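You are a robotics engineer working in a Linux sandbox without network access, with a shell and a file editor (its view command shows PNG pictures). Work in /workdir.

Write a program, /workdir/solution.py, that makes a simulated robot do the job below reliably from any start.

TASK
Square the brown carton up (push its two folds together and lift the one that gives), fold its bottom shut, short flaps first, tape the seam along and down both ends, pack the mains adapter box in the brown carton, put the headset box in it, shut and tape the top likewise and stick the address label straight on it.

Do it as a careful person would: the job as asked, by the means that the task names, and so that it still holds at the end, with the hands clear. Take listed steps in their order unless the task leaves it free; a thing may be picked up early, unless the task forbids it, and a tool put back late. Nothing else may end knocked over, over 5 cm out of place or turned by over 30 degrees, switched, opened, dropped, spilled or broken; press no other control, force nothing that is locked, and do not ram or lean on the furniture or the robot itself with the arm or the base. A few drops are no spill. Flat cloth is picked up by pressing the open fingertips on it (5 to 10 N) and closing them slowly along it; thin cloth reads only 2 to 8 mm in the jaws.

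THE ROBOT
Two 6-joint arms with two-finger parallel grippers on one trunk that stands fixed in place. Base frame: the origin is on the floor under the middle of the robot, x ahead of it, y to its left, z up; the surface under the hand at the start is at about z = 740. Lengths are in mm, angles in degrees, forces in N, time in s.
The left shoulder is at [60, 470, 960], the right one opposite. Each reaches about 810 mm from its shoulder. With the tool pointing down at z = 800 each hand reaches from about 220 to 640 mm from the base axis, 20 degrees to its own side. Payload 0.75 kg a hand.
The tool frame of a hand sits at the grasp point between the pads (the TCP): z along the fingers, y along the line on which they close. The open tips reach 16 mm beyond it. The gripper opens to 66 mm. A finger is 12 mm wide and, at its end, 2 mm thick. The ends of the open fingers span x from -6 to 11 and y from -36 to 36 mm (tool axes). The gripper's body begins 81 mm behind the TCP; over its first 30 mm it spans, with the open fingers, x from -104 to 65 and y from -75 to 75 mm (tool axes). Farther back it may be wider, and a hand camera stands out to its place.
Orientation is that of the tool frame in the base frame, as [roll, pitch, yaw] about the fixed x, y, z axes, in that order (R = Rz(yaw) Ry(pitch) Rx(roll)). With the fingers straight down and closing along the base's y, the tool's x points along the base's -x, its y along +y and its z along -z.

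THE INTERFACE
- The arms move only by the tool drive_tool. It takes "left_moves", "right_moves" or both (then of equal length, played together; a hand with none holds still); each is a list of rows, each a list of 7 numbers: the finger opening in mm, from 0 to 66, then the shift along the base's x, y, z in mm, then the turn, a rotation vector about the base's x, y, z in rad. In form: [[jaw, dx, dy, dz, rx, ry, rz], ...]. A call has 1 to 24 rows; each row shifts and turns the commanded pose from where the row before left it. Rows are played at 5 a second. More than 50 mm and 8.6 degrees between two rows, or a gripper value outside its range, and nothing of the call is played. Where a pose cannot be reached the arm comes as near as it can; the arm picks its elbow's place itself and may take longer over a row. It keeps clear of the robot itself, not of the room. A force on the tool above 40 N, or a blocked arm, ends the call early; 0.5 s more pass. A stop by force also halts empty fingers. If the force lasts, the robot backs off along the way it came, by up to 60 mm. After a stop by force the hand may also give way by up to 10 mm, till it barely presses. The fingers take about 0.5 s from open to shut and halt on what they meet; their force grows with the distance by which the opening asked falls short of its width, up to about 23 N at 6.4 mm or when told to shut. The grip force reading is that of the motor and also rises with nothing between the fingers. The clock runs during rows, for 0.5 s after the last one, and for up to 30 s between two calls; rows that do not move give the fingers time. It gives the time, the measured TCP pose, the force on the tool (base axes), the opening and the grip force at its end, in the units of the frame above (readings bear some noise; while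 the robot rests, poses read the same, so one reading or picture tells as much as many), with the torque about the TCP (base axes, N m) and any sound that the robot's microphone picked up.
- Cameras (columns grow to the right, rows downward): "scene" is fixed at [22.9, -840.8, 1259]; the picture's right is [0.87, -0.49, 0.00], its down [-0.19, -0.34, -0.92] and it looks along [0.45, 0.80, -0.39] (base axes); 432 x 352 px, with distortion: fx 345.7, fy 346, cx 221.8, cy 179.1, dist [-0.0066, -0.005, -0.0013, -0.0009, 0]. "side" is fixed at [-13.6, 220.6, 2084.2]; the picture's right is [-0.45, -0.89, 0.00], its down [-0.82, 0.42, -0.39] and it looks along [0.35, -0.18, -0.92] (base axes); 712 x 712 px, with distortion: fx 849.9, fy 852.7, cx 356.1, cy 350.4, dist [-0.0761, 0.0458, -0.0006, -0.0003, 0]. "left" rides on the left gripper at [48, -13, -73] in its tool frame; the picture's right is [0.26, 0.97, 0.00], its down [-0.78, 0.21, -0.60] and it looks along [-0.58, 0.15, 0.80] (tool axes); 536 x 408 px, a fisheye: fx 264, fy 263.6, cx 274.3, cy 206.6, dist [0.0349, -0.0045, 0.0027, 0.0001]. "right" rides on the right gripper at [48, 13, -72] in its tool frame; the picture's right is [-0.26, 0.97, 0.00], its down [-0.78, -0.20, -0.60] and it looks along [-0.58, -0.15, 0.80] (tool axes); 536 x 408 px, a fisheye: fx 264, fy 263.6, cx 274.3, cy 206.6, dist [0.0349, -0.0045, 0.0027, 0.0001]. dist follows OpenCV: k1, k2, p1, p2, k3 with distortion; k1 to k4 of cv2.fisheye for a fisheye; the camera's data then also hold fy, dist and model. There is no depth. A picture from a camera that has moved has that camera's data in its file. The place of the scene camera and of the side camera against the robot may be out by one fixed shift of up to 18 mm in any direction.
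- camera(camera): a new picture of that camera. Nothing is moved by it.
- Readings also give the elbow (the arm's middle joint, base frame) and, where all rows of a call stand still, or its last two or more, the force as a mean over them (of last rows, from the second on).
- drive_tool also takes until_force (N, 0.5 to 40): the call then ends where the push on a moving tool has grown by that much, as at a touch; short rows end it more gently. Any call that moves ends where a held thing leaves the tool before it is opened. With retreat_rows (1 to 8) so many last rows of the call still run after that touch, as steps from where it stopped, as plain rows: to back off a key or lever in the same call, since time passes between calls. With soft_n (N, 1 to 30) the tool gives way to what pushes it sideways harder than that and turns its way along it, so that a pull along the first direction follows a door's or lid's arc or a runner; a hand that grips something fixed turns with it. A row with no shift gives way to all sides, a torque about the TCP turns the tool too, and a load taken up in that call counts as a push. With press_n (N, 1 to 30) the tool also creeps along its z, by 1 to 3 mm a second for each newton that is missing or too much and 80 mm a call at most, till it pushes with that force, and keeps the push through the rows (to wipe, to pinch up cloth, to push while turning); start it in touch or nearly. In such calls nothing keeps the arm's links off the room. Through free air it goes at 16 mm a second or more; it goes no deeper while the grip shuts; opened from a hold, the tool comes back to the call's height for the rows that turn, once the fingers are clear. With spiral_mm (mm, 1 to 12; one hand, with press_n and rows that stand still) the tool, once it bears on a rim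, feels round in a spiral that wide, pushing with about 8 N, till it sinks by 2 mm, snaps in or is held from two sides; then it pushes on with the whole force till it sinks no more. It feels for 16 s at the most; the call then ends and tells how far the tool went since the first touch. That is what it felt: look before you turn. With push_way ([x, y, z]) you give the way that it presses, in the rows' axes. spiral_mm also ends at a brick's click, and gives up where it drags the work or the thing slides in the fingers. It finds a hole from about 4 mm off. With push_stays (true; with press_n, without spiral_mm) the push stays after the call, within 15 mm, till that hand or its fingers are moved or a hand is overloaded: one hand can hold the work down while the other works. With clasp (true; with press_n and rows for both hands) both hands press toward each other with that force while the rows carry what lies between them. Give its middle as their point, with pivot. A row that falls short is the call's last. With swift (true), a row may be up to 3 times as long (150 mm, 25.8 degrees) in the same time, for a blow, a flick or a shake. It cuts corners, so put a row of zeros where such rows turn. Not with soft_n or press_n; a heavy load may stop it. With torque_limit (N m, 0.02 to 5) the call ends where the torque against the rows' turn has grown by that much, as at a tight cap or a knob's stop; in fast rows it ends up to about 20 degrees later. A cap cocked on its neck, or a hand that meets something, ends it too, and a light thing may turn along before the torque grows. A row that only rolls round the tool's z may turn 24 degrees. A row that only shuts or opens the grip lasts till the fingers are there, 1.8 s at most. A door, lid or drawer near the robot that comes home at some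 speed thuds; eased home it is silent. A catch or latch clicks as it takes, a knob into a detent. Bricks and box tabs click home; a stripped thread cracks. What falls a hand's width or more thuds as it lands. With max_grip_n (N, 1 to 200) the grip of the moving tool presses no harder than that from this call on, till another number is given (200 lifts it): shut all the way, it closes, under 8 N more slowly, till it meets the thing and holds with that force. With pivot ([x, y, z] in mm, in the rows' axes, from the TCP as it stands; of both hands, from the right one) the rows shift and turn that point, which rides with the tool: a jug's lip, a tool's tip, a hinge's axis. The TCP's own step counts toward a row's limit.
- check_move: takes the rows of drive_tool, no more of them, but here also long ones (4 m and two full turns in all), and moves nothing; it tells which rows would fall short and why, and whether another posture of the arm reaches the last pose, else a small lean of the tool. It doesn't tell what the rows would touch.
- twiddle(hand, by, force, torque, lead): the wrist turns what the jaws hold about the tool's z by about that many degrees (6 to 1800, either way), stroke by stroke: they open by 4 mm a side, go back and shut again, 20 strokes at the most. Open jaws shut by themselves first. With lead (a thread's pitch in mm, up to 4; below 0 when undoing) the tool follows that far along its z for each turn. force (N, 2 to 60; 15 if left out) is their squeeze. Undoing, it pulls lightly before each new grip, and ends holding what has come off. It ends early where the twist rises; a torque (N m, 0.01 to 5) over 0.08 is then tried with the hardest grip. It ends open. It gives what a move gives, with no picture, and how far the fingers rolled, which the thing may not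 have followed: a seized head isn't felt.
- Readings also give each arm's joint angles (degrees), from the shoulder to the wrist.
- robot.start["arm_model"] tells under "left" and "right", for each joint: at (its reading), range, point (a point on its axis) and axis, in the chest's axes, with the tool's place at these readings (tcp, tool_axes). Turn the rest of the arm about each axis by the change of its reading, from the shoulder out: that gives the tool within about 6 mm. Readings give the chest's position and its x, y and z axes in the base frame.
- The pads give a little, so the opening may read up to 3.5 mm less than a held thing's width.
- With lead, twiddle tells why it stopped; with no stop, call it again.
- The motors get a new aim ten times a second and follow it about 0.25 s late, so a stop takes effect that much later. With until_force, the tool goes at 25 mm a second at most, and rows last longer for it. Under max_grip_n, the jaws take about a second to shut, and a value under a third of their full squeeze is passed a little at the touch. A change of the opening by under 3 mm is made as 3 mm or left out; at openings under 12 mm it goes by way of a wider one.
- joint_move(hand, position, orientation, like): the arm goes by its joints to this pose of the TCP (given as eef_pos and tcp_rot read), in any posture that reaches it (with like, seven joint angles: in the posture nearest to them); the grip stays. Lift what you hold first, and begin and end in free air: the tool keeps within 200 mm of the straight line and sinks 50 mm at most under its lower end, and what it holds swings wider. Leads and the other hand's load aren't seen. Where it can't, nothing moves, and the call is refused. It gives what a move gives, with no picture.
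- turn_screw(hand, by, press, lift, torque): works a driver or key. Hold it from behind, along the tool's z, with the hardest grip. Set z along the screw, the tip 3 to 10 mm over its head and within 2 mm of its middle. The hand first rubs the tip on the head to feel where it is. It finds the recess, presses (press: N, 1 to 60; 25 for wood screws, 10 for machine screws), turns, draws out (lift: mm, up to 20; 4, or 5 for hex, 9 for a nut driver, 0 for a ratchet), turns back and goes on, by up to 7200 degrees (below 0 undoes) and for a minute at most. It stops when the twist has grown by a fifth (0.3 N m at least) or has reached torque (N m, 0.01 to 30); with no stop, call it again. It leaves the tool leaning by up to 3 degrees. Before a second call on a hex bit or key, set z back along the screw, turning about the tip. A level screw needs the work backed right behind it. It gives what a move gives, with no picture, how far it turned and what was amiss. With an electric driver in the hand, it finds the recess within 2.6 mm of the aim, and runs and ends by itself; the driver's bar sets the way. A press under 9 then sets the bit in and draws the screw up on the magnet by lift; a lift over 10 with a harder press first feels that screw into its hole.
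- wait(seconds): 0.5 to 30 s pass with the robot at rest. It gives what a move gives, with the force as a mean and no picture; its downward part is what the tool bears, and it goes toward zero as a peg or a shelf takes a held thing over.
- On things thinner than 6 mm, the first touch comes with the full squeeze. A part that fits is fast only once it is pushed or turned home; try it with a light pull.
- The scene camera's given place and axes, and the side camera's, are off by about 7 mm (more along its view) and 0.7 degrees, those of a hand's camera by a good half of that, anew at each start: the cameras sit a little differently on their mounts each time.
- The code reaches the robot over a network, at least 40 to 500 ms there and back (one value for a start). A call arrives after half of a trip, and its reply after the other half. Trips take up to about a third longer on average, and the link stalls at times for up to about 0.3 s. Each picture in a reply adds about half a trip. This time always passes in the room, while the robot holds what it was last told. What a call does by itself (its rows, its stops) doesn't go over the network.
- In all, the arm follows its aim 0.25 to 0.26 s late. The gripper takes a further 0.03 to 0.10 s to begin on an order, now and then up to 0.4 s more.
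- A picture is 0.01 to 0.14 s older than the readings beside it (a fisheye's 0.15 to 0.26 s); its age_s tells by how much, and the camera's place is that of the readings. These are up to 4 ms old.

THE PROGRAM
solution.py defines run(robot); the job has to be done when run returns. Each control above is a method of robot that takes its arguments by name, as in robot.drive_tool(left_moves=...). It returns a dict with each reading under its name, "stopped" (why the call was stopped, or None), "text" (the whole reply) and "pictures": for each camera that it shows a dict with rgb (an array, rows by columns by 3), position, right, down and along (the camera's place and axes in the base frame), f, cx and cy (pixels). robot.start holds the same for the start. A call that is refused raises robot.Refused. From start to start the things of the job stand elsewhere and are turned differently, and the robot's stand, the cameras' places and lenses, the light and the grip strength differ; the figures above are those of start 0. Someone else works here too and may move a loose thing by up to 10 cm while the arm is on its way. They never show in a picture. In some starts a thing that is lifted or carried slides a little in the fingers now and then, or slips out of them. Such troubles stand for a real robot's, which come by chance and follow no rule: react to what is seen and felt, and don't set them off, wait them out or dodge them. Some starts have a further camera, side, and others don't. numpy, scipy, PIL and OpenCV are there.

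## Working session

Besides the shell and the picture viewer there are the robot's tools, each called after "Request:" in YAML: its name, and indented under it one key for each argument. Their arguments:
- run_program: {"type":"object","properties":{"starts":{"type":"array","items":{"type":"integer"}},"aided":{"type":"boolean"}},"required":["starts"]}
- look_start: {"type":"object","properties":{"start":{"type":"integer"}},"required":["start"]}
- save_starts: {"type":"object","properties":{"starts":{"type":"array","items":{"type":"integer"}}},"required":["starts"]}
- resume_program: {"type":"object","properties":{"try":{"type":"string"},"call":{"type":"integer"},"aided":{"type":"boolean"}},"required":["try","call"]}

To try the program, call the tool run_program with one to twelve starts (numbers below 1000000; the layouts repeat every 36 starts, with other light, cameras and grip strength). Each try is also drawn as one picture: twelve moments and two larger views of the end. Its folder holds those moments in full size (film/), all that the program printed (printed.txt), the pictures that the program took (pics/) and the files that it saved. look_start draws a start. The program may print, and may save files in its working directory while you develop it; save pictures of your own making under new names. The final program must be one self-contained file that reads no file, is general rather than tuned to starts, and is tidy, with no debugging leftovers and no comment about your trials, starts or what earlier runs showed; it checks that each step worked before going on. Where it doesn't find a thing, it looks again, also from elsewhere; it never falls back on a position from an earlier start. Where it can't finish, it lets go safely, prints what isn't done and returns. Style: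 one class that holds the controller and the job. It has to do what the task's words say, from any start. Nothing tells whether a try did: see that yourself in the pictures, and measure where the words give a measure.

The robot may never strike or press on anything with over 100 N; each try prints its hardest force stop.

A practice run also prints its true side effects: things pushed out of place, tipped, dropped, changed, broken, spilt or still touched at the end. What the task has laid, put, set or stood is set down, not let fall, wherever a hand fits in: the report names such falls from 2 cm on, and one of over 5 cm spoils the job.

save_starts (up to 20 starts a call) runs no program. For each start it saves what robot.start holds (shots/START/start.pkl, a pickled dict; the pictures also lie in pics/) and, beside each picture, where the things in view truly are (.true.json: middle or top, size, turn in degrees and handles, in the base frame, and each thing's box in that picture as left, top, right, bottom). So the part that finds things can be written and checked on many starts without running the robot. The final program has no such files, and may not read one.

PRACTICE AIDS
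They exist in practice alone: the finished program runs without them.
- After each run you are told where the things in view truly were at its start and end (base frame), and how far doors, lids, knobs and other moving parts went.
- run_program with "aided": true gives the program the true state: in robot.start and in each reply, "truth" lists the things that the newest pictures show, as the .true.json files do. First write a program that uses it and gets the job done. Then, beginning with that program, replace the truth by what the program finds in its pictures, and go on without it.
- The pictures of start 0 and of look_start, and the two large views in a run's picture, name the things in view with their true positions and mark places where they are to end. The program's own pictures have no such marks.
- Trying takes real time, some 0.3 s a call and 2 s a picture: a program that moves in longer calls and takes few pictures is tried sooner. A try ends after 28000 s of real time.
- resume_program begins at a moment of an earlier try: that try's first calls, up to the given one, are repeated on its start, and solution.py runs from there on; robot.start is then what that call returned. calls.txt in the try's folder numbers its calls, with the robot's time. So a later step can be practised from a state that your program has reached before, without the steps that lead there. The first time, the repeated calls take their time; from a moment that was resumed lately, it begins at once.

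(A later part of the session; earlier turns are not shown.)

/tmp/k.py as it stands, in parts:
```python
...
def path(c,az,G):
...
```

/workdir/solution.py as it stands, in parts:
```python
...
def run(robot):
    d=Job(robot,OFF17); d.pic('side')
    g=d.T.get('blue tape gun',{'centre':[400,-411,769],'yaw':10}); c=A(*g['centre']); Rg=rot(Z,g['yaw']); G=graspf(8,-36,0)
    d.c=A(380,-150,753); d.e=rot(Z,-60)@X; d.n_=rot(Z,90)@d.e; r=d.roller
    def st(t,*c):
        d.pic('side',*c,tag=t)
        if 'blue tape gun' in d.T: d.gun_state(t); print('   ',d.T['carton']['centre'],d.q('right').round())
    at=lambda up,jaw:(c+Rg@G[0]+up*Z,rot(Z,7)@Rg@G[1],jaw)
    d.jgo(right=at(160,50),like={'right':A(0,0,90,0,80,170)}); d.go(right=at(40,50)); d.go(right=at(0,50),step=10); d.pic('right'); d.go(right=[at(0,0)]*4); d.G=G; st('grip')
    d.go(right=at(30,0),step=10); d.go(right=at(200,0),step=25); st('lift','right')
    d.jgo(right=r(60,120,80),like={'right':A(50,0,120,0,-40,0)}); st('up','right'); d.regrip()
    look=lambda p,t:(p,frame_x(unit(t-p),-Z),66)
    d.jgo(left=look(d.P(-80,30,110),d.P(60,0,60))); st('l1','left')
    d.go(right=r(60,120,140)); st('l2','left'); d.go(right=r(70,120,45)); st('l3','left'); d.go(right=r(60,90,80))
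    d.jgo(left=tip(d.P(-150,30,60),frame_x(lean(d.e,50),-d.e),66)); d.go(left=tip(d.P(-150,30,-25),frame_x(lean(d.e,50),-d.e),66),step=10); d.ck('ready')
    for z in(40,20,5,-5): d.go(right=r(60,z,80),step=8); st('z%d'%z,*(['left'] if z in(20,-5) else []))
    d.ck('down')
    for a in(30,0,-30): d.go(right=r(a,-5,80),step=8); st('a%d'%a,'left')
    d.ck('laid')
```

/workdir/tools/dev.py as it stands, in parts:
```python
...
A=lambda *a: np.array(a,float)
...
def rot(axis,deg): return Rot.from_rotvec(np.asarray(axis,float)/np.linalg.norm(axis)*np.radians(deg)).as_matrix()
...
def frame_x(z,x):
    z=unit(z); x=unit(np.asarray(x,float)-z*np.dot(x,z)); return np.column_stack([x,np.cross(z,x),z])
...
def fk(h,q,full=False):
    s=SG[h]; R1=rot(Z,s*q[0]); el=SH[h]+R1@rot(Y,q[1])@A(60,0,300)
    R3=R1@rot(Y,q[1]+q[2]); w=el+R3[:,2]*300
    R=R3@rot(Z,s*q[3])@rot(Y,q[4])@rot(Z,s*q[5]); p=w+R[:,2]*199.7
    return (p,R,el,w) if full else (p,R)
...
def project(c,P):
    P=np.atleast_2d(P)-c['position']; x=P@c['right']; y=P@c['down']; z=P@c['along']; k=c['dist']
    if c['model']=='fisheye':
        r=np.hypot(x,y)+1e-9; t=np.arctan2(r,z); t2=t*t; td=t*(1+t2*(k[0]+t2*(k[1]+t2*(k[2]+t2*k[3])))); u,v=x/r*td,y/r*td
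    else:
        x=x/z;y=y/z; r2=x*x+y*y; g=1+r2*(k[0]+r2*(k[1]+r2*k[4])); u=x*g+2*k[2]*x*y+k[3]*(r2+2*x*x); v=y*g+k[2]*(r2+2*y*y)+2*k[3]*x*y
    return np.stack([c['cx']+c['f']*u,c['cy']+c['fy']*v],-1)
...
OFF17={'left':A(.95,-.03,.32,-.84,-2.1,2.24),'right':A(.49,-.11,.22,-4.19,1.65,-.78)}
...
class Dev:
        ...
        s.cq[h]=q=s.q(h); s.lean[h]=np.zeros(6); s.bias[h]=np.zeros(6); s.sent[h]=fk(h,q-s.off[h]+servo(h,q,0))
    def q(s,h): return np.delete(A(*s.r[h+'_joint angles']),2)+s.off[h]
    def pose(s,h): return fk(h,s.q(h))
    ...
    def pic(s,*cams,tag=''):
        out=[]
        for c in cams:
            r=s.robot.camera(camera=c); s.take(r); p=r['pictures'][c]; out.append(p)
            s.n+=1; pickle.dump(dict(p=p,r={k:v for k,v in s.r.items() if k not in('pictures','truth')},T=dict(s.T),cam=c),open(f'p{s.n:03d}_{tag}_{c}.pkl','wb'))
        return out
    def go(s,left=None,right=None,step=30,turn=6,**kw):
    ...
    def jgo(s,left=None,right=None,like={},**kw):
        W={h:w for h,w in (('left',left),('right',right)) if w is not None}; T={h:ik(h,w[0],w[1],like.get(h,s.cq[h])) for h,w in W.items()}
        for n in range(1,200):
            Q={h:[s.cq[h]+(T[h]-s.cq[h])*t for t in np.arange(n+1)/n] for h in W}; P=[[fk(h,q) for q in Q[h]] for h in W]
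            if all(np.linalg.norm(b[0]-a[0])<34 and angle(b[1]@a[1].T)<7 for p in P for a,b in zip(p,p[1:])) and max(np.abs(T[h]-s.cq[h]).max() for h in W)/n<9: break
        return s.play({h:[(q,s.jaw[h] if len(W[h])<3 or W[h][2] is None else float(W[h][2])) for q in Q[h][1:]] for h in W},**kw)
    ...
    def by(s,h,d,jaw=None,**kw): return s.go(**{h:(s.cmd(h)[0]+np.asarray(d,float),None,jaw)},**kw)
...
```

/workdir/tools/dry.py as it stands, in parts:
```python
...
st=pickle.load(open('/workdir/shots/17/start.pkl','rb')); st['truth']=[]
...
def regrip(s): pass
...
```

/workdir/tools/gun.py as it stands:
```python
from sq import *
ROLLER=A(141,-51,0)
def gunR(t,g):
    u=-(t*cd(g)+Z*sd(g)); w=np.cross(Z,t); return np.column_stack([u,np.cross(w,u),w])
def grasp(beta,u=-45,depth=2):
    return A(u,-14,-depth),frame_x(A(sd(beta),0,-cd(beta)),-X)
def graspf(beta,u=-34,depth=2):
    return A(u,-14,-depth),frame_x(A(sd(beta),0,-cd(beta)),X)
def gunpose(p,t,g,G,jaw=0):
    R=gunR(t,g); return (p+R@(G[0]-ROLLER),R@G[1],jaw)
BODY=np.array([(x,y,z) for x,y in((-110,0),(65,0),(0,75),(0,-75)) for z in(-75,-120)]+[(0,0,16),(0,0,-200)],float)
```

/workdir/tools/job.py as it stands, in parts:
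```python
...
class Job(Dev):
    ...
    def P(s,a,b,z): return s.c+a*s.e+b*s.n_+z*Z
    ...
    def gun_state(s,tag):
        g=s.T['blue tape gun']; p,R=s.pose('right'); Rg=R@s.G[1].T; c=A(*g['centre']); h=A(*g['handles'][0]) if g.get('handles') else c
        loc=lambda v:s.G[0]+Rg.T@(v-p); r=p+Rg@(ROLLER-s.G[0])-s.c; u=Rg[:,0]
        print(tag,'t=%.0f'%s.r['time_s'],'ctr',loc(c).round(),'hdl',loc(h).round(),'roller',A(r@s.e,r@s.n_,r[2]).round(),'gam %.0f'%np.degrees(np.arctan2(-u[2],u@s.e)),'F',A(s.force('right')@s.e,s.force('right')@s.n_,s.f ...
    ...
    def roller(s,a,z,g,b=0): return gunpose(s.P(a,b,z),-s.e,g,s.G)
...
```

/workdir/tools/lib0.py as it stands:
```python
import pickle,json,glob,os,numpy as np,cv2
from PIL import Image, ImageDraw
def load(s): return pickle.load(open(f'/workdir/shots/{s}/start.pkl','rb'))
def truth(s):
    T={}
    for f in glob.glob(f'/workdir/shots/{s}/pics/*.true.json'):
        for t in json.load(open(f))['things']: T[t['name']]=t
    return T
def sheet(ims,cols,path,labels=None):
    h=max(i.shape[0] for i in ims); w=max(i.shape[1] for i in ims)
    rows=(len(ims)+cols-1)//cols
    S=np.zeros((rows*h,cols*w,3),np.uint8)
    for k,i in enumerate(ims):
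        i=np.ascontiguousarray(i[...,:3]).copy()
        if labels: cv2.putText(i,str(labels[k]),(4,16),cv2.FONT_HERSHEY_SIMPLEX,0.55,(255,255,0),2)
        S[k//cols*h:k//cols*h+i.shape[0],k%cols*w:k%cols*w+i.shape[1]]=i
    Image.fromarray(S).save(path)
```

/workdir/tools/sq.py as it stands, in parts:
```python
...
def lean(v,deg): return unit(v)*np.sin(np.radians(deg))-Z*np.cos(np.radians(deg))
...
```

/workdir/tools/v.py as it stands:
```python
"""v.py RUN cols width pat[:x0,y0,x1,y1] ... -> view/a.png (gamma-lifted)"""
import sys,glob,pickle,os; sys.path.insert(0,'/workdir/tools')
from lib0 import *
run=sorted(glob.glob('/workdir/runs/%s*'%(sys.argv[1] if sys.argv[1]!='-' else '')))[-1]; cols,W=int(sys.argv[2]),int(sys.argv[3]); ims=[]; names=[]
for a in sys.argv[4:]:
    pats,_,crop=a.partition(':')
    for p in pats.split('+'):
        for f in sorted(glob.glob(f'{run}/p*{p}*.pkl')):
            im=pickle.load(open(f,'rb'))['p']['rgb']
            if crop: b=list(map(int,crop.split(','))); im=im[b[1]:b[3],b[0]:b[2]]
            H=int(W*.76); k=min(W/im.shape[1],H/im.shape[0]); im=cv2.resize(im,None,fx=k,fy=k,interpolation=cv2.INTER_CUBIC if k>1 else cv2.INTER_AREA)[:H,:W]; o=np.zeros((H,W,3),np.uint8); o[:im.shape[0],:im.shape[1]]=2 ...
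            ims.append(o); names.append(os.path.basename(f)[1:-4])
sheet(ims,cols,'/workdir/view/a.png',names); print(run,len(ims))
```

Request:
run_program:
  starts: [17]
  aided: true

```text
start 17: the program crashed; ended at 39 s after 23 calls; force stops 0; side effects: mo gun is still touched; picture: runs/050_start17/film.png
truly, at the start (base frame, mm): brown carton middle [366.0, 0.0, 742.0], turned -90.0 degrees; mains adapter box middle [370.0, 208.0, 758.0], turned -178.0 degrees; brown carton inside top [321.0, 0.0, 818.0], turned -90.0 degrees; headset box middle [370.0, 327.0, 756.0], turned 116.0 degrees; address label middle [481.0, 255.0, 815.0], turned -90.0 degrees; brown carton front bottom flap middle [277.0, 0.0, 742.0], turned to 0.0 degrees (shut 90.0, open 0.0); brown carton left bottom flap middle [281.0, 35.0, 748.0], turned to 0.0 degrees (shut 90.0, open 0.0); brown carton left wall middle [366.0, 35.0, 748.0], turned to 2.0 degrees (shut 90.0, open 0.0); brown carton back bottom flap middle [277.0, -150.0, 751.0], turned to 0.0 degrees (shut 90.0, open 0.0); brown carton back wall middle [366.0, -150.0, 751.0], turned to 178.0 degrees (shut 90.0, open 0.0); brown carton left top flap middle [451.0, 35.0, 748.0], turned to 0.0 degrees (shut 90.0, open 0.0); brown carton front top flap middle [455.0, 0.0, 742.0], turned to 0.0 degrees (shut 90.0, open 0.0); brown carton back top flap middle [455.0, -150.0, 751.0], turned to 0.0 degrees (shut 90.0, open 0.0); label feeder middle [507.0, 255.0, 777.0], turned -90.0 degrees; blue tape gun middle [400.0, -411.0, 769.0], turned 10.0 degrees
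truly, at the end (base frame, mm): mains adapter box middle [370.0, 208.0, 758.0], turned -178.0 degrees; headset box middle [370.0, 327.0, 756.0], turned 116.0 degrees; address label middle [481.0, 255.0, 815.0], turned -90.0 degrees; blue tape gun middle [488.0, -329.0, 916.0], turned 120.0 degrees; brown carton back wall middle [366.0, -150.0, 751.0], turned to 178.0 degrees (shut 90.0, open 0.0); brown carton left wall middle [366.0, 35.0, 748.0], turned to 2.0 degrees (shut 90.0, open 0.0); brown carton front bottom flap middle [277.0, 0.0, 742.0], turned to 0.0 degrees (shut 90.0, open 0.0); brown carton back bottom flap middle [277.0, -150.0, 751.0], turned to 0.0 degrees (shut 90.0, open 0.0); brown carton front top flap middle [455.0, 0.0, 742.0], turned to 0.0 degrees (shut 90.0, open 0.0); brown carton back top flap middle [455.0, -150.0, 751.0], turned to 0.0 degrees (shut 90.0, open 0.0); brown carton right wall middle [366.0, -185.0, 744.0], turned to 2.0 degrees (shut 90.0, open 0.0); brown carton left bottom flap middle [281.0, 35.0, 748.0], turned to 0.0 degrees (shut 90.0, open 0.0); brown carton left top flap middle [451.0, 35.0, 748.0], turned to 0.0 degrees (shut 90.0, open 0.0); brown carton right top flap middle [451.0, -185.0, 744.0], turned to -0.0 degrees (shut 90.0, open 0.0); label feeder middle [507.0, 255.0, 777.0], turned -90.0 degrees; burnt heater middle [456.0, -669.0, 783.0], turned -90.0 degrees
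truly, parts that move: brown carton front bottom flap turns from 90 (shut) to 0 (open) degrees: 0 at the start, 0 to 0 on the way, 0 at the end; brown carton left bottom flap turns from 90 (shut) to 0 (open) degrees: 0 at the start, 0 to 0 on the way, 0 at the end; brown carton left wall turns from 90 (shut) to 0 (open) degrees: 2 at the start, 2 to 2 on the way, 2 at the end; brown carton back bottom flap turns from 90 (shut) to 0 (open) degrees: 0 at the start, 0 to 0 on the way, 0 at the end; brown carton back wall turns from 90 (shut) to 0 (open) degrees: 178 at the start, 178 to 178 on the way, 178 at the end; brown carton left top flap turns from 90 (shut) to 0 (open) degrees: 0 at the start, 0 to 0 on the way, 0 at the end; brown carton front top flap turns from 90 (shut) to 0 (open) degrees: 0 at the start, 0 to 0 on the way, 0 at the end; brown carton back top flap turns from 90 (shut) to 0 (open) degrees: 0 at the start, 0 to 0 on the way, 0 at the end
grip t=12 ctr [3. 3. 1.] hdl [-93.   1.   2.] roller [314.  12.  15.] gam -1 F [0. 2. 5.] M0.07 g23.0
    [366.0, 0.0, 742.0] [  6.  16. 136.   5.  20. 164.]
lift t=17 ctr [  4.   9. -15.] hdl [-77.  -8.  34.] roller [317.   7. 206.] gam 5 F [ 1.  0. -9.] M-0.00 g21.8
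    [366.0, 0.0, 742.0] [  5. -11. 121.   2.  63. 168.]
up t=26 ctr [ -1.  -3. -27.] hdl [-72. -19.  35.] roller [ 59.  -6. 110.] gam 80 F [ 2.  1. -0.] M0.15 g21.8
    [366.0, 0.0, 742.0] [ 43.  -9. 138.  28. -33. -31.]
G [-44.  -10.1  -2.8] beta 49
l1 t=34 ctr [ 0.  0. -1.] hdl [-94. -15.  -0.] roller [ 51. 112. 139.] gam 80 F [ 2.  0. -1.] M0.23 g21.8
    [366.0, 0.0, 742.0] [ 43.  -9. 138.  28. -33. -31.]
l2 t=38 ctr [-3.  6. -8.] hdl [-96. -11.  -7.] roller [ 63.  -4. 113.] gam 139 F [-5. -6. -4.] M-0.22 g21.8
    [366.0, 0.0, 742.0] [  -7.   16.  111. -109.  -64.  123.]
Traceback (most recent call last):
  File "solution.py", line 16, in run
    d.go(right=r(60,120,140)); st('l2','left'); d.go(right=r(70,120,45)); st('l3','left'); d.go(right=r(60,90,80))
                                                ~~~~^^^^^^^^^^^^^^^^^^^^
  File "/workdir/tools/dev.py", line 117, in go
    if q is None or margin(q-s.off[h])<0 or np.abs(q-Q[h][-1][0]).max()>60: raise RuntimeError(f'{h} unreachable wp{i} t{t:.2f} {b[0]} q={q} from {Q[h][-1][0]}')
                                                                            ^^^^^^^^^^^^^^^^^^^^^^^^^^^^^^^^^^^^^^^^^^^^^^^^^^^^^^^^^^^^^^^^^^^^^^^^^^^^^^^^^^^^^
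RuntimeError: right unreachable wp0 t0.50 [ 366.5 -121.  1032.7] q=[  32.1   -5.2  118.3 -178.2  -25.5 -178.1] from [  26.2   -4.7  119.  -158.8  -26.   163.8]
```

```bash
cd /workdir; python3 tools/v.py 050 3 480 002+lift_right+up_right+l1_left+l2_left l1_side
```

```text
/workdir/runs/050_start17 6
```

View /workdir/view/a.png

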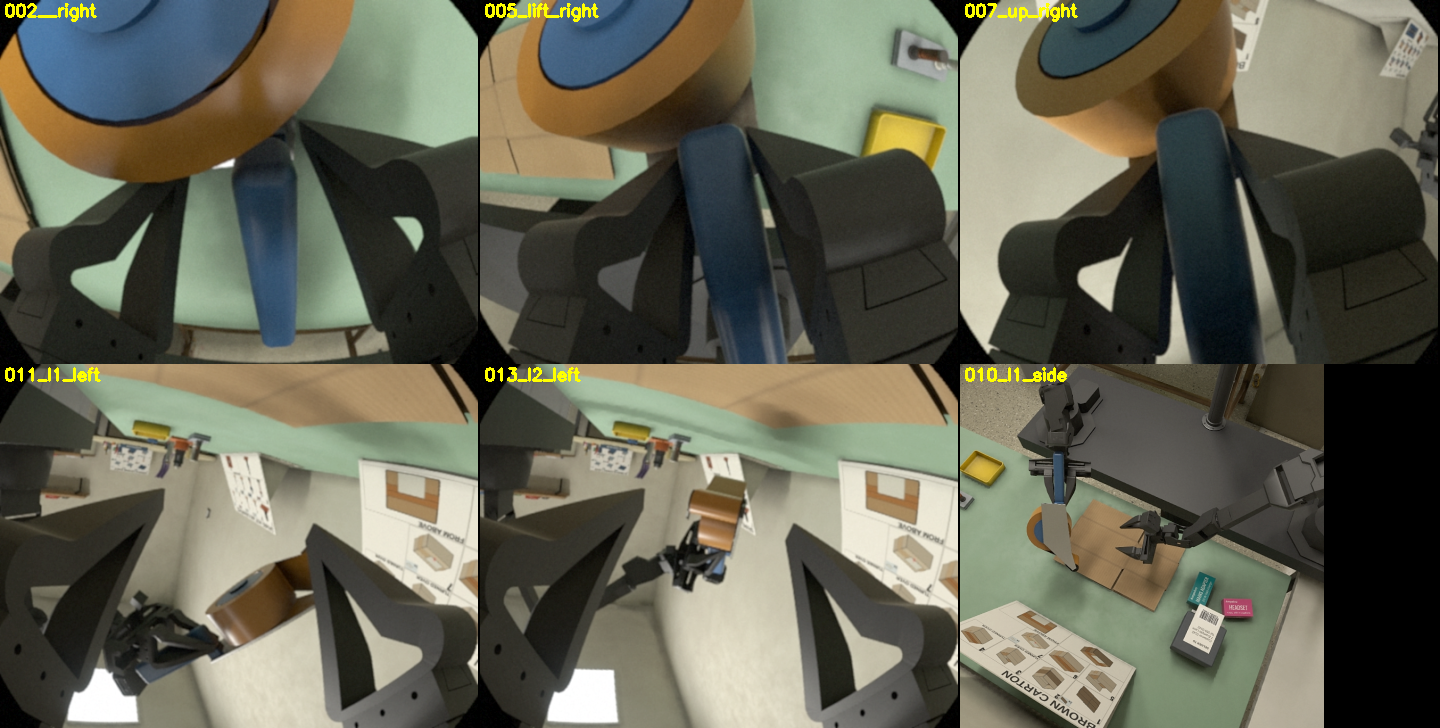

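```bash
cd /workdir; python3 - <<'E'
s=open('solution.py').read()
s=s.replace("rot(Z,-60)@X","rot(Z,-45)@X").replace("d.c=A(380,-150,753)","d.c=A(390,-150,753)")
a=s.index("    d.jgo(right=r(60,120,80)"); b=s.index("    d.jgo(left=tip(")
s=s[:a]+"""    d.G=graspf(49,-44,3); d.jgo(right=r(60,120,80),like={'right':A(50,0,120,0,40,0)}); st('up'); d.regrip(); d.go(right=r(60,90,80))
"""+s[b:]
open('solution.py','w').write(s)
E
python3 tools/dry.py 390
```

```text
390 right [  6. -12.  67. -40.  14.  -9.] [ 61.  31. 136.   4.  85. 169.]
390 left [ 19.   5.  93.   2. -26. -53.] [ 71.  44. 109.  71.  79.  15.]
```

Request:
run_program:
  starts: [17]
  aided: true

```text
start 17: the program ran to its end; ended at 55 s after 38 calls; force stops 0; side effects: mo carton left is still touched; mo carton back bottom is still touched; mo gun is still touched; picture: runs/051_start17/film.png
truly, at the start (base frame, mm): brown carton middle [366.0, 0.0, 742.0], turned -90.0 degrees; mains adapter box middle [370.0, 208.0, 758.0], turned -178.0 degrees; brown carton inside top [321.0, 0.0, 818.0], turned -90.0 degrees; headset box middle [370.0, 327.0, 756.0], turned 116.0 degrees; address label middle [481.0, 255.0, 815.0], turned -90.0 degrees; brown carton front bottom flap middle [277.0, 0.0, 742.0], turned to 0.0 degrees (shut 90.0, open 0.0); brown carton left bottom flap middle [281.0, 35.0, 748.0], turned to 0.0 degrees (shut 90.0, open 0.0); brown carton left wall middle [366.0, 35.0, 748.0], turned to 2.0 degrees (shut 90.0, open 0.0); brown carton back bottom flap middle [277.0, -150.0, 751.0], turned to 0.0 degrees (shut 90.0, open 0.0); brown carton back wall middle [366.0, -150.0, 751.0], turned to 178.0 degrees (shut 90.0, open 0.0); brown carton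 left top flap middle [451.0, 35.0, 748.0], turned to 0.0 degrees (shut 90.0, open 0.0); brown carton front top flap middle [455.0, 0.0, 742.0], turned to 0.0 degrees (shut 90.0, open 0.0); brown carton back top flap middle [455.0, -150.0, 751.0], turned to 0.0 degrees (shut 90.0, open 0.0); label feeder middle [507.0, 255.0, 777.0], turned -90.0 degrees; blue tape gun middle [400.0, -411.0, 769.0], turned 10.0 degrees
truly, at the end (base frame, mm): mains adapter box middle [370.0, 208.0, 758.0], turned -178.0 degrees; brown carton inside top [322.0, 0.0, 818.0], turned -90.0 degrees; headset box middle [370.0, 327.0, 756.0], turned 116.0 degrees; address label middle [481.0, 255.0, 815.0], turned -90.0 degrees; brown carton front bottom flap middle [277.0, 0.0, 742.0], turned to 0.1 degrees (shut 90.0, open 0.0); blue tape gun middle [393.0, -147.0, 912.0], turned -61.0 degrees; brown carton left bottom flap middle [281.0, 35.0, 748.0], turned to 0.0 degrees (shut 90.0, open 0.0); brown carton left wall middle [366.0, 35.0, 748.0], turned to 2.0 degrees (shut 90.0, open 0.0); brown carton back bottom flap middle [277.0, -150.0, 750.0], turned to 0.5 degrees (shut 90.0, open 0.0); brown carton back wall middle [366.0, -150.0, 751.0], turned to 178.0 degrees (shut 90.0, open 0.0); brown carton front top flap middle [455.0, 0.0, 742.0], turned to 0.1 degrees (shut 90.0, open 0.0); brown carton left top flap middle [451.0, 35.0, 748.0], turned to 0.0 degrees (shut 90.0, open 0.0); brown carton back top flap middle [455.0, -150.0, 750.0], turned to 0.4 degrees (shut 90.0, open 0.0); label feeder middle [507.0, 255.0, 777.0], turned -90.0 degrees; leaflet middle [755.0, -75.0, 873.0], turned -90.0 degrees
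truly, parts that move: brown carton front bottom flap turns from 90 (shut) to 0 (open) degrees: 0 at the start, 0 to 0.1 on the way, 0.1 at the end; brown carton left bottom flap turns from 90 (shut) to 0 (open) degrees: 0 at the start, 0 to 0 on the way, 0 at the end; brown carton left wall turns from 90 (shut) to 0 (open) degrees: 2 at the start, 2 to 2 on the way, 2 at the end; brown carton back bottom flap turns from 90 (shut) to 0 (open) degrees: 0 at the start, 0 to 0.5 on the way, 0.5 at the end; brown carton back wall turns from 90 (shut) to 0 (open) degrees: 178 at the start, 178 to 178 on the way, 178 at the end; brown carton left top flap turns from 90 (shut) to 0 (open) degrees: 0 at the start, 0 to 0 on the way, 0 at the end; brown carton front top flap turns from 90 (shut) to 0 (open) degrees: 0 at the start, 0 to 0.1 on the way, 0.1 at the end; brown carton back top flap turns from 90 (shut) to 0 (open) degrees: 0 at the start, 0 to 0.5 on the way, 0.4 at the end
grip t=12 ctr [3. 2. 1.] hdl [-92.   1.   2.] roller [298. -78.  14.] gam -0 F [-1.  2.  5.] M0.04 g23.0
    [366.0, 0.0, 742.0] [  6.  16. 136.   6.  20. 163.]
lift t=17 ctr [  3.   8. -19.] hdl [-69.  -8.  41.] roller [301. -82. 207.] gam 2 F [ 1. -0. -9.] M0.04 g21.8
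    [366.0, 0.0, 742.0] [  6. -11. 122.   2.  62. 169.]
up t=26 ctr [-4. -2. -5.] hdl [-98. -18.  -3.] roller [ 58.  -5. 112.] gam 80 F [-1. -9. -6.] M0.21 g21.8
    [366.0, 0.0, 742.0] [ 38.  -4. 105.  -5.  38.  -8.]
G [-39.7 -12.3   1.4] beta 51
ck ready t=36.6
z40 t=39 ctr [0. 1. 1.] hdl [-94. -14.   1.] roller [61. -6. 32.] gam 80 F [-0.  0.  0.] M0.16 g21.8
    [366.0, 0.0, 742.0] [ 36.   1. 115.  -4.  25.  -8.]
z20 t=41 ctr [1. 1. 2.] hdl [-94. -15.   1.] roller [62. -5. 13.] gam 80 F [ 1.  1. -0.] M0.15 g21.8
    [366.0, 0.0, 742.0] [ 36.   3. 117.  -5.  21.  -7.]
z5 t=43 ctr [-1.  1.  2.] hdl [-95. -13.  -1.] roller [62.  7. 10.] gam 80 F [1. 1. 8.] M0.13 g21.8
    [366.0, 0.0, 742.0] [ 36.   4. 118.  -5.  17.  -7.]
z-5 t=45 ctr [-1. -0.  4.] hdl [-95. -14.  -5.] roller [63. 16. 10.] gam 80 F [ 0. -0. 14.] M0.24 g21.8
    [366.0, 0.0, 742.0] [ 36.   4. 118.  -5.  15.  -7.]
ck down t=45.0
a30 t=48 ctr [-1.  1.  4.] hdl [-95. -12.  -4.] roller [35. 15. 10.] gam 79 F [1. 5. 9.] M-0.08 g21.8
    [366.0, 0.0, 742.0] [ 41.   4. 119. -18.  16.   9.]
a0 t=51 ctr [-1.  2.  5.] hdl [-95. -12.  -3.] roller [ 2. 15. 10.] gam 80 F [1. 3. 8.] M0.01 g21.8
    [366.0, 0.0, 742.0] [ 47.   3. 119. -29.  18.  24.]
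a-30 t=53 ctr [-0.  2.  6.] hdl [-94. -13.  -3.] roller [-27.  17.  11.] gam 80 F [ 2. -4. 10.] M-0.05 g21.8
    [366.0, 0.0, 742.0] [ 52.   4. 118. -36.  20.  34.]
ck laid t=53.3
```

```bash
cd /workdir; python3 tools/v.py 051 3 480 z20_left+z-5_left+a-30_left:130,0,430,228 a-30_side:80,230,380,460 a30_left:130,0,430,228 a0_left:130,0,430,228; tail -5 runs/051_start17/calls.txt
```

```text
/workdir/runs/051_start17 6
34 50.9 s camera
35 51.5 s camera
36 53.3 s drive_tool
37 53.7 s camera
38 54.2 s camera
```

View /workdir/view/a.png

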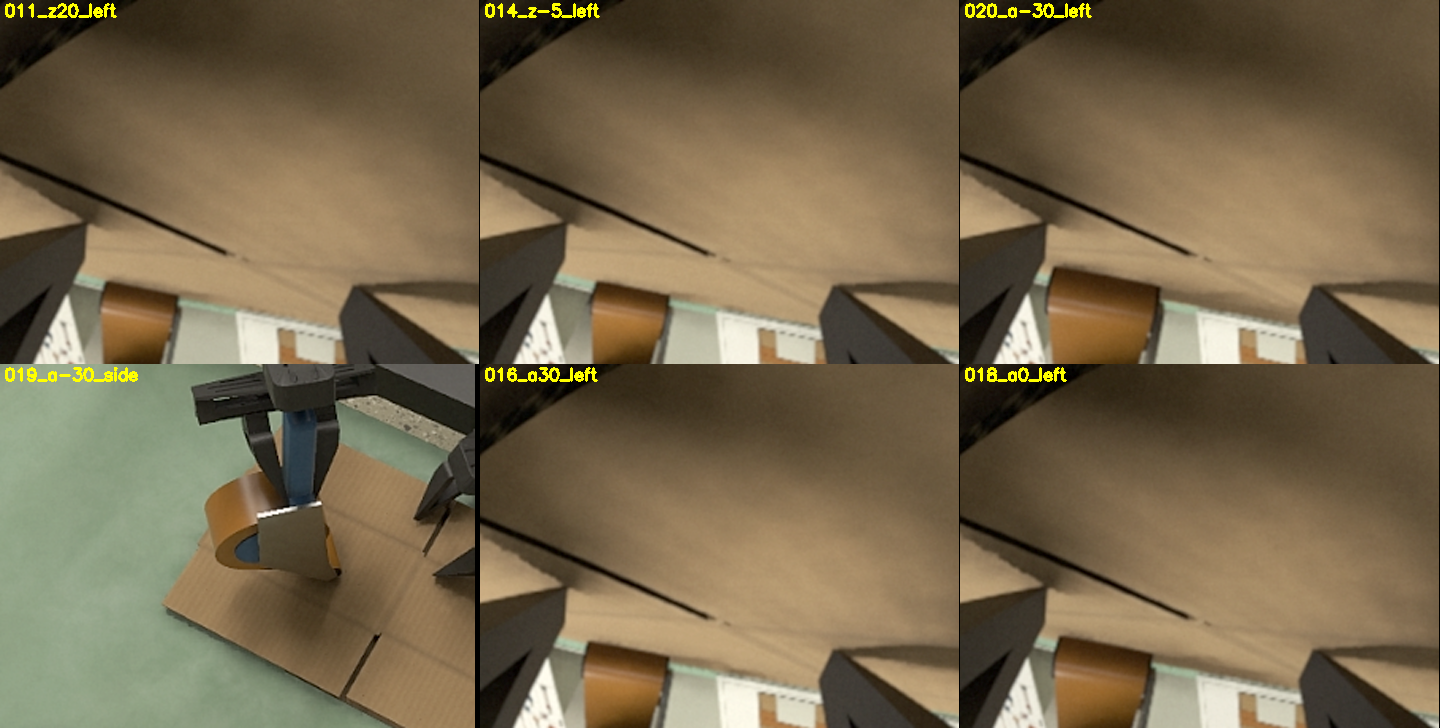

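```bash
cd /workdir; cat > /tmp/g.py <<'E'
import sys,glob,pickle; sys.path.insert(0,'/workdir/tools')
from dev import *; from lib0 import sheet
N=A(400,-411,790)+rot(Z,10)@A(135,-35,0); L=[]
for f in glob.glob('/workdir/runs/0*_start17/p*_right.pkl'):
    d=pickle.load(open(f,'rb')); p=dict(d['p'])
    if 'gun' in f or int(f.split('/')[3][:3])>46: continue
    for k in('position','right','down','along'): p[k]=np.array(p[k],float)
    uv=project(p,N)[0]
    if 40<uv[0]<500 and 30<uv[1]<250 : L.append((np.linalg.norm(p['position']-N),f,uv))
L.sort(key=lambda x:x[0]); ims=[]
for dist,f,uv in L[:4]:
    im=pickle.load(open(f,'rb'))['p']['rgb']; k=dist/40; M=np.array([[k,0,330-k*uv[0]],[0,k,250-k*uv[1]]]); ims.append((255*(cv2.warpAffine(im,M,(660,500),flags=cv2.INTER_CUBIC)/255)**.7).astype(np.uint8)); print(dist,f)
sheet(ims,2,'/workdir/view/a.png',[str(i) for i in range(len(ims))])
E
python3 /tmp/g.py
```

```text
424.90883058603714 /workdir/runs/005_start17/p003_ref_right.pkl
542.1633348610479 /workdir/runs/005_start17/p038_cal_right.pkl
```

View /workdir/view/a.png

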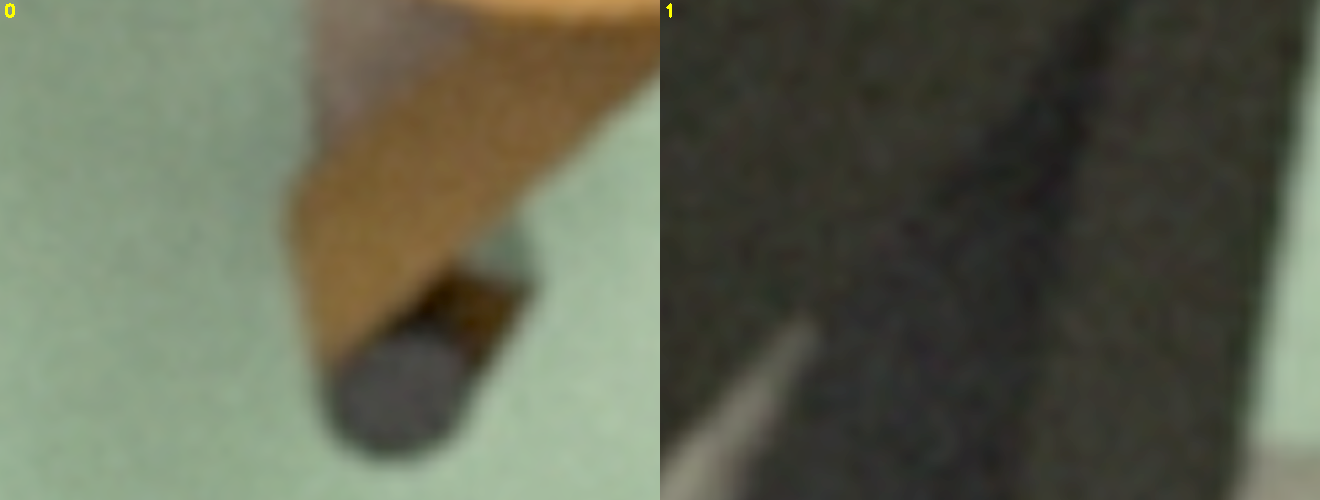

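```bash
cd /workdir; cp solution.py /tmp/s051.py; cat > solution.py <<'E'
import sys; sys.path.insert(0,'/workdir/tools')
from job import *
def run(robot):
    d=Job(robot,OFF17); c=A(400,-411,769); Rg=rot(Z,10); N=c+Rg@A(125,-35,29)
    for tilt,az,dist in((20,-90,150),(15,0,150),(50,-60,160),(45,70,160),(60,10,150)):
        v=lean(rot(Z,az)@X,tilt); R=frame_x(v,-rot(Z,az/3)@X if tilt<30 else Z*-1)
        R=R@rot(Y,15); p=N-v*dist-R@A(48,13,-72)
        d.jgo(right=(p+40*Z,R,66),like={'right':A(0,0,90,0,60,0)}); d.go(right=(p,R)); d.pic('right',tag='n')
        d.by('right',60*Z)
E
python3 tools/dry.py 390
```

```text
390 right [ -11.    1.   55. -115.  -12. -100.] [ 60.  44. 134.  35. 100. 109.]
```

Request:
run_program:
  starts: [17]
  aided: true

```text
start 17: the program ran to its end; ended at 37 s after 21 calls; force stops 0; side effects: none; picture: runs/052_start17/film.png
truly, at the start (base frame, mm): brown carton middle [366.0, 0.0, 742.0], turned -90.0 degrees; mains adapter box middle [370.0, 208.0, 758.0], turned -178.0 degrees; brown carton inside top [321.0, 0.0, 818.0], turned -90.0 degrees; headset box middle [370.0, 327.0, 756.0], turned 116.0 degrees; address label middle [481.0, 255.0, 815.0], turned -90.0 degrees; brown carton front bottom flap middle [277.0, 0.0, 742.0], turned to 0.0 degrees (shut 90.0, open 0.0); brown carton left bottom flap middle [281.0, 35.0, 748.0], turned to 0.0 degrees (shut 90.0, open 0.0); brown carton left wall middle [366.0, 35.0, 748.0], turned to 2.0 degrees (shut 90.0, open 0.0); brown carton back bottom flap middle [277.0, -150.0, 751.0], turned to 0.0 degrees (shut 90.0, open 0.0); brown carton back wall middle [366.0, -150.0, 751.0], turned to 178.0 degrees (shut 90.0, open 0.0); brown carton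 left top flap middle [451.0, 35.0, 748.0], turned to 0.0 degrees (shut 90.0, open 0.0); brown carton front top flap middle [455.0, 0.0, 742.0], turned to 0.0 degrees (shut 90.0, open 0.0); brown carton back top flap middle [455.0, -150.0, 751.0], turned to 0.0 degrees (shut 90.0, open 0.0); label feeder middle [507.0, 255.0, 777.0], turned -90.0 degrees; blue tape gun middle [400.0, -411.0, 769.0], turned 10.0 degrees
truly, at the end (base frame, mm): brown carton middle [366.0, 0.0, 742.0], turned -90.0 degrees; mains adapter box middle [370.0, 208.0, 758.0], turned -178.0 degrees; brown carton inside top [321.0, 0.0, 818.0], turned -90.0 degrees; headset box middle [370.0, 327.0, 756.0], turned 116.0 degrees; address label middle [481.0, 255.0, 815.0], turned -90.0 degrees; blue tape gun middle [400.0, -411.0, 769.0], turned 10.0 degrees; burnt heater middle [456.0, -669.0, 783.0], turned -90.0 degrees; label feeder middle [507.0, 255.0, 777.0], turned -90.0 degrees; brown carton right top flap middle [451.0, -185.0, 744.0], turned to -0.0 degrees (shut 90.0, open 0.0); heater stand middle [456.0, -695.0, 748.0], turned -90.0 degrees; brown carton back top flap middle [455.0, -150.0, 751.0], turned to 0.0 degrees (shut 90.0, open 0.0); brown carton back wall middle [366.0, -150.0, 751.0], turned to 178.0 degrees (shut 90.0, open 0.0); scrap tray middle [316.0, -695.0, 755.0], turned -90.0 degrees; brown carton back bottom flap middle [277.0, -150.0, 751.0], turned to 0.0 degrees (shut 90.0, open 0.0); brown carton left top flap middle [451.0, 35.0, 748.0], turned to 0.0 degrees (shut 90.0, open 0.0); brown carton left wall middle [366.0, 35.0, 748.0], turned to 2.0 degrees (shut 90.0, open 0.0)
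truly, parts that move: brown carton front bottom flap turns from 90 (shut) to 0 (open) degrees: 0 at the start, 0 to 0 on the way, 0 at the end; brown carton left bottom flap turns from 90 (shut) to 0 (open) degrees: 0 at the start, 0 to 0 on the way, 0 at the end; brown carton left wall turns from 90 (shut) to 0 (open) degrees: 2 at the start, 2 to 2 on the way, 2 at the end; brown carton back bottom flap turns from 90 (shut) to 0 (open) degrees: 0 at the start, 0 to 0 on the way, 0 at the end; brown carton back wall turns from 90 (shut) to 0 (open) degrees: 178 at the start, 178 to 178 on the way, 178 at the end; brown carton left top flap turns from 90 (shut) to 0 (open) degrees: 0 at the start, 0 to 0 on the way, 0 at the end; brown carton front top flap turns from 90 (shut) to 0 (open) degrees: 0 at the start, 0 to 0 on the way, 0 at the end; brown carton back top flap turns from 90 (shut) to 0 (open) degrees: 0 at the start, 0 to 0 on the way, 0 at the end
```

```bash
cd /workdir; python3 tools/v.py 052 3 500 n_right:150,0,450,228
```

```text
/workdir/runs/052_start17 5
```

View /workdir/view/a.png

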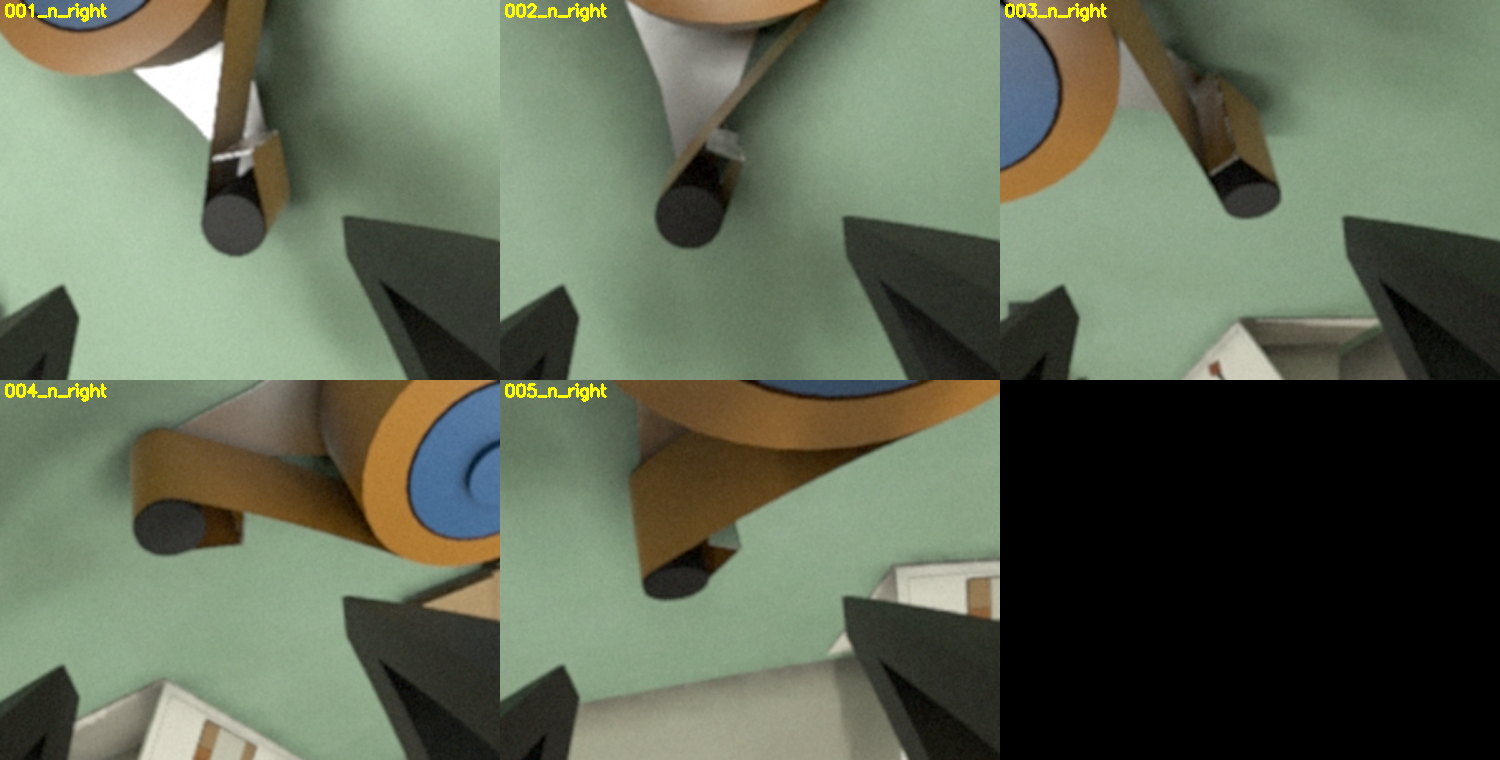

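```bash
cd /workdir; cat > /tmp/g.py <<'E'
import sys,glob,pickle; sys.path.insert(0,'/workdir/tools')
from dev import *; from lib0 import sheet
c=A(400,-411,769); Rg=rot(Z,10); ims=[]
def truecam(d,h='right'):
    p=dict(d['p']); q=np.delete(A(*d['r'][h+'_joint angles']),2); p0,R0=fk(h,q); p1,R1=fk(h,q+OFF17[h]); D=R1@R0.T
    p['position']=p1+D@(A(*p['position'])-p0)
    for k in('right','down','along'): p[k]=D@A(*p[k])
    return p
for f in sorted(glob.glob('/workdir/runs/052*/p*_right.pkl'))[:4]:
    p=truecam(pickle.load(open(f,'rb')))
    U,V=np.meshgrid(np.arange(-30,170,.3),np.arange(75,-85,-.3)); P=c+np.stack([U,V,U*0+25],-1).reshape(-1,3)@Rg.T
    im=cv2.remap(p['rgb'],project(p,P).reshape(*U.shape,2).astype(np.float32),None,cv2.INTER_CUBIC); im=(255*(im/255)**.7).astype(np.uint8)
    for u in range(-20,170,20): x=int((u+30)/.3); cv2.line(im,(x,0),(x,8),(255,0,0)); cv2.putText(im,str(u),(x-10,24),0,.4,(255,0,0))
    for v in range(-80,75,20):
        y=int((75-v)/.3); cv2.putText(im,str(v),(0,y+4),0,.4,(255,0,0))
        for u in range(-20,170,20): cv2.circle(im,(int((u+30)/.3),y),1,(255,0,0),-1)
    ims.append(im)
sheet(ims,2,'/workdir/view/a.png',['']*len(ims))
E
python3 /tmp/g.py
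```

```text
(no output)
```

View /workdir/view/a.png

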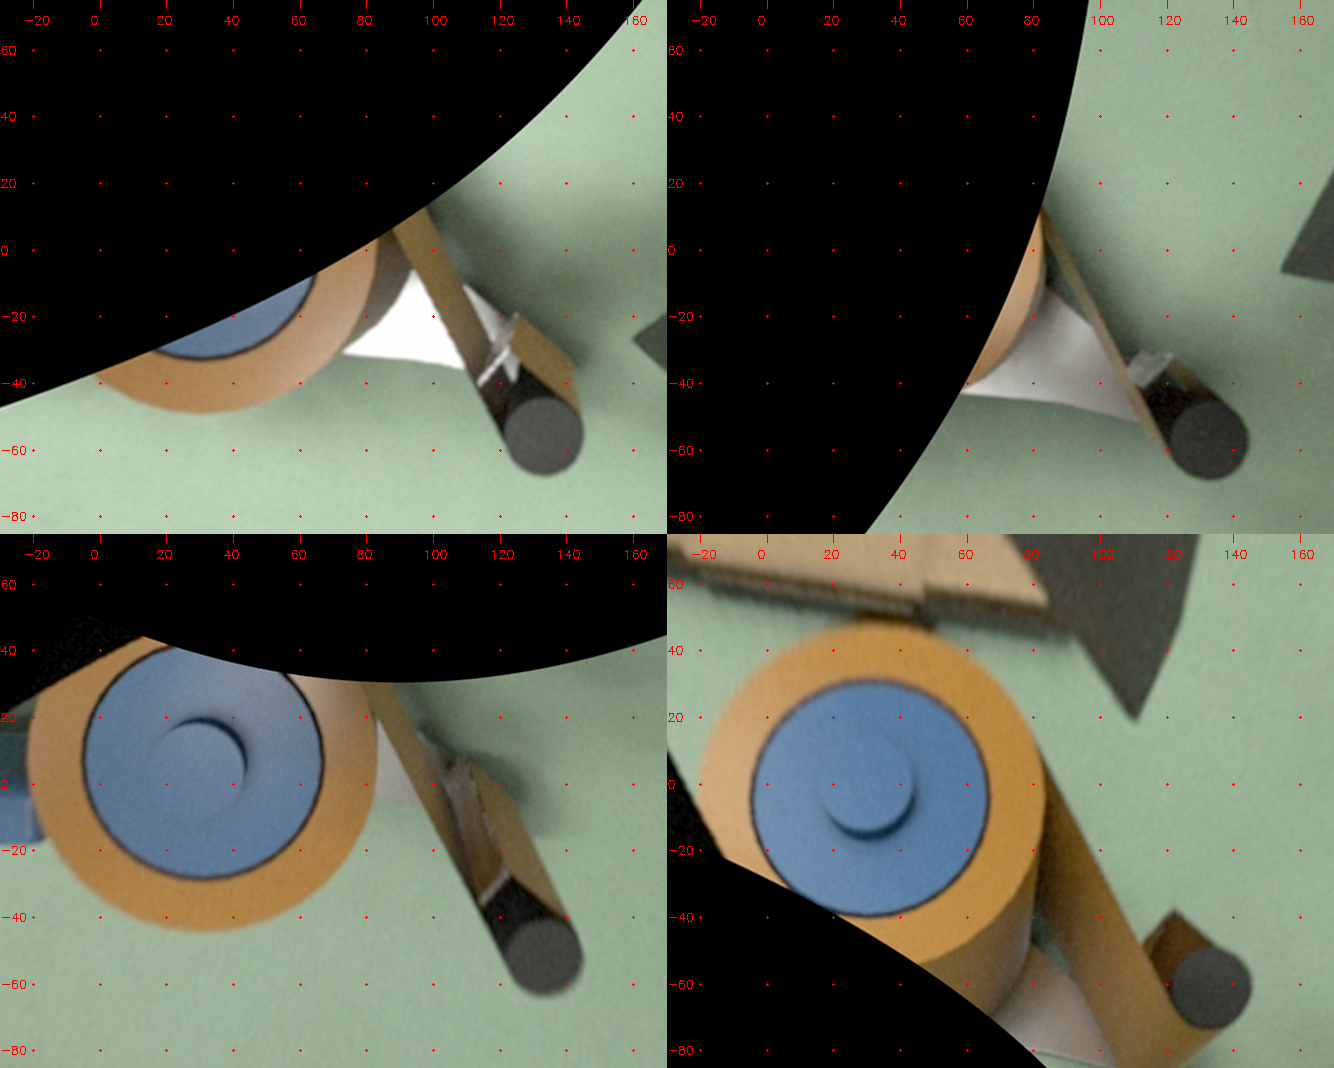

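```bash
cd /workdir
cat runs/048_start17/printed.txt | cut -c1-170; cat > solution.py <<'E'
import sys; sys.path.insert(0,'/workdir/tools')
from job import *
def run(robot):
    d=Job(robot,load=('051','laid'))
    def r(a,z,g,b=0,ln=0):
        p,R,j=d.roller(a,z,g,b); c=d.P(a,b,z); L=rot(d.e,ln); return c+L@(p-c),L@R,j
    def st(t,*c):
        d.pic('side',*c,tag=t)
        if 'blue tape gun' in d.T: d.gun_state(t)
    for g,ln,z in((80,-9,-15),(50,-6,-8),(115,-6,-8),(132,-6,-8)):
        d.go(right=[r(0,40,80),r(60,40,g,0,ln)]); d.go(right=r(60,z,g,0,ln),step=8); st('dn%d'%g)
        d.go(right=r(0,z,g,0,ln),step=6); st('mv%d'%g,'left'); d.go(right=r(-10,40,g,0,ln),step=10); st('up%d'%g,'left')
E
python3 tools/dry.py 390
```

```text
up c[ 342 -121  866] yaw-54 tilt90 walls  92  87  92 botFBLR  90  90  90  90 top   0   2   0   0
G [-58.   -9.   -0.2] beta 37
G [-51.1 -10.    3.2] beta 37
a t=187 ctr [1. 0. 0.] hdl [-94. -15.   0.] roller [130.  -3. -54.] gam 73 F [ 1.  1. -1.] M0.23 g21.8
    c[ 342 -121  866] yaw-54 tilt90 walls  92  87  92 botFBLR  90  90  90  90
b t=190 ctr [ 0. -0.  1.] hdl [-94. -16.   1.] roller [130.  -5. -55.] gam 71 F [ 7. -7. -5.] M-0.41 g21.8
    c[ 342 -121  866] yaw-54 tilt90 walls  92  87  92 botFBLR  90  90  90  90
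c t=192 ctr [ 0. -0. -1.] hdl [-94. -18.   2.] roller [118.  -5. -55.] gam 71 F [ 8. -8. -5.] M-0.56 g21.8
    c[ 338 -114  866] yaw-53 tilt90 walls  92  87  92 botFBLR  90  90  90  90
ck wall t=192.2
d t=195 ctr [ 0.  1. -0.] hdl [-94. -17.   2.] roller [116.  -4. -31.] gam 71 F [  2.   1. -10.] M-0.43 g21.8
    c[ 338 -114  866] yaw-53 tilt90 walls  92  87  92 botFBLR  90  90  90  90
e t=197 ctr [ 0.  2. -1.] hdl [-94. -16.   2.] roller [115.  -3.  -6.] gam 71 F [ 2.  2. -9.] M-0.28 g21.8
    c[ 338 -114  866] yaw-53 tilt90 walls  92  87  92 botFBLR  90  90  90  90
  ! {'heard': 'rip'}
f t=200 ctr [-0.  5. -0.] hdl [-92. -19.   2.] roller [95.  2.  4.] gam 68 F [ 8. -5. -3.] M-0.78 g23.0
    c[ 338 -114  866] yaw-53 tilt90 walls  92  87  92 botFBLR  90  90  90  90
g t=203 ctr [-1.  8. -2.] hdl [-91. -22.   4.] roller [81.  1.  0.] gam 68 F [10. -7. -5.] M-0.96 g24.2
    c[ 338 -114  866] yaw-53 tilt90 walls  92  87  92 botFBLR  90  90  90  90
ck top t=203.0
390 right [  3.   0.  85. -66.  23. -59.] [ 72.  39. 117.  64.  69.  51.]
```

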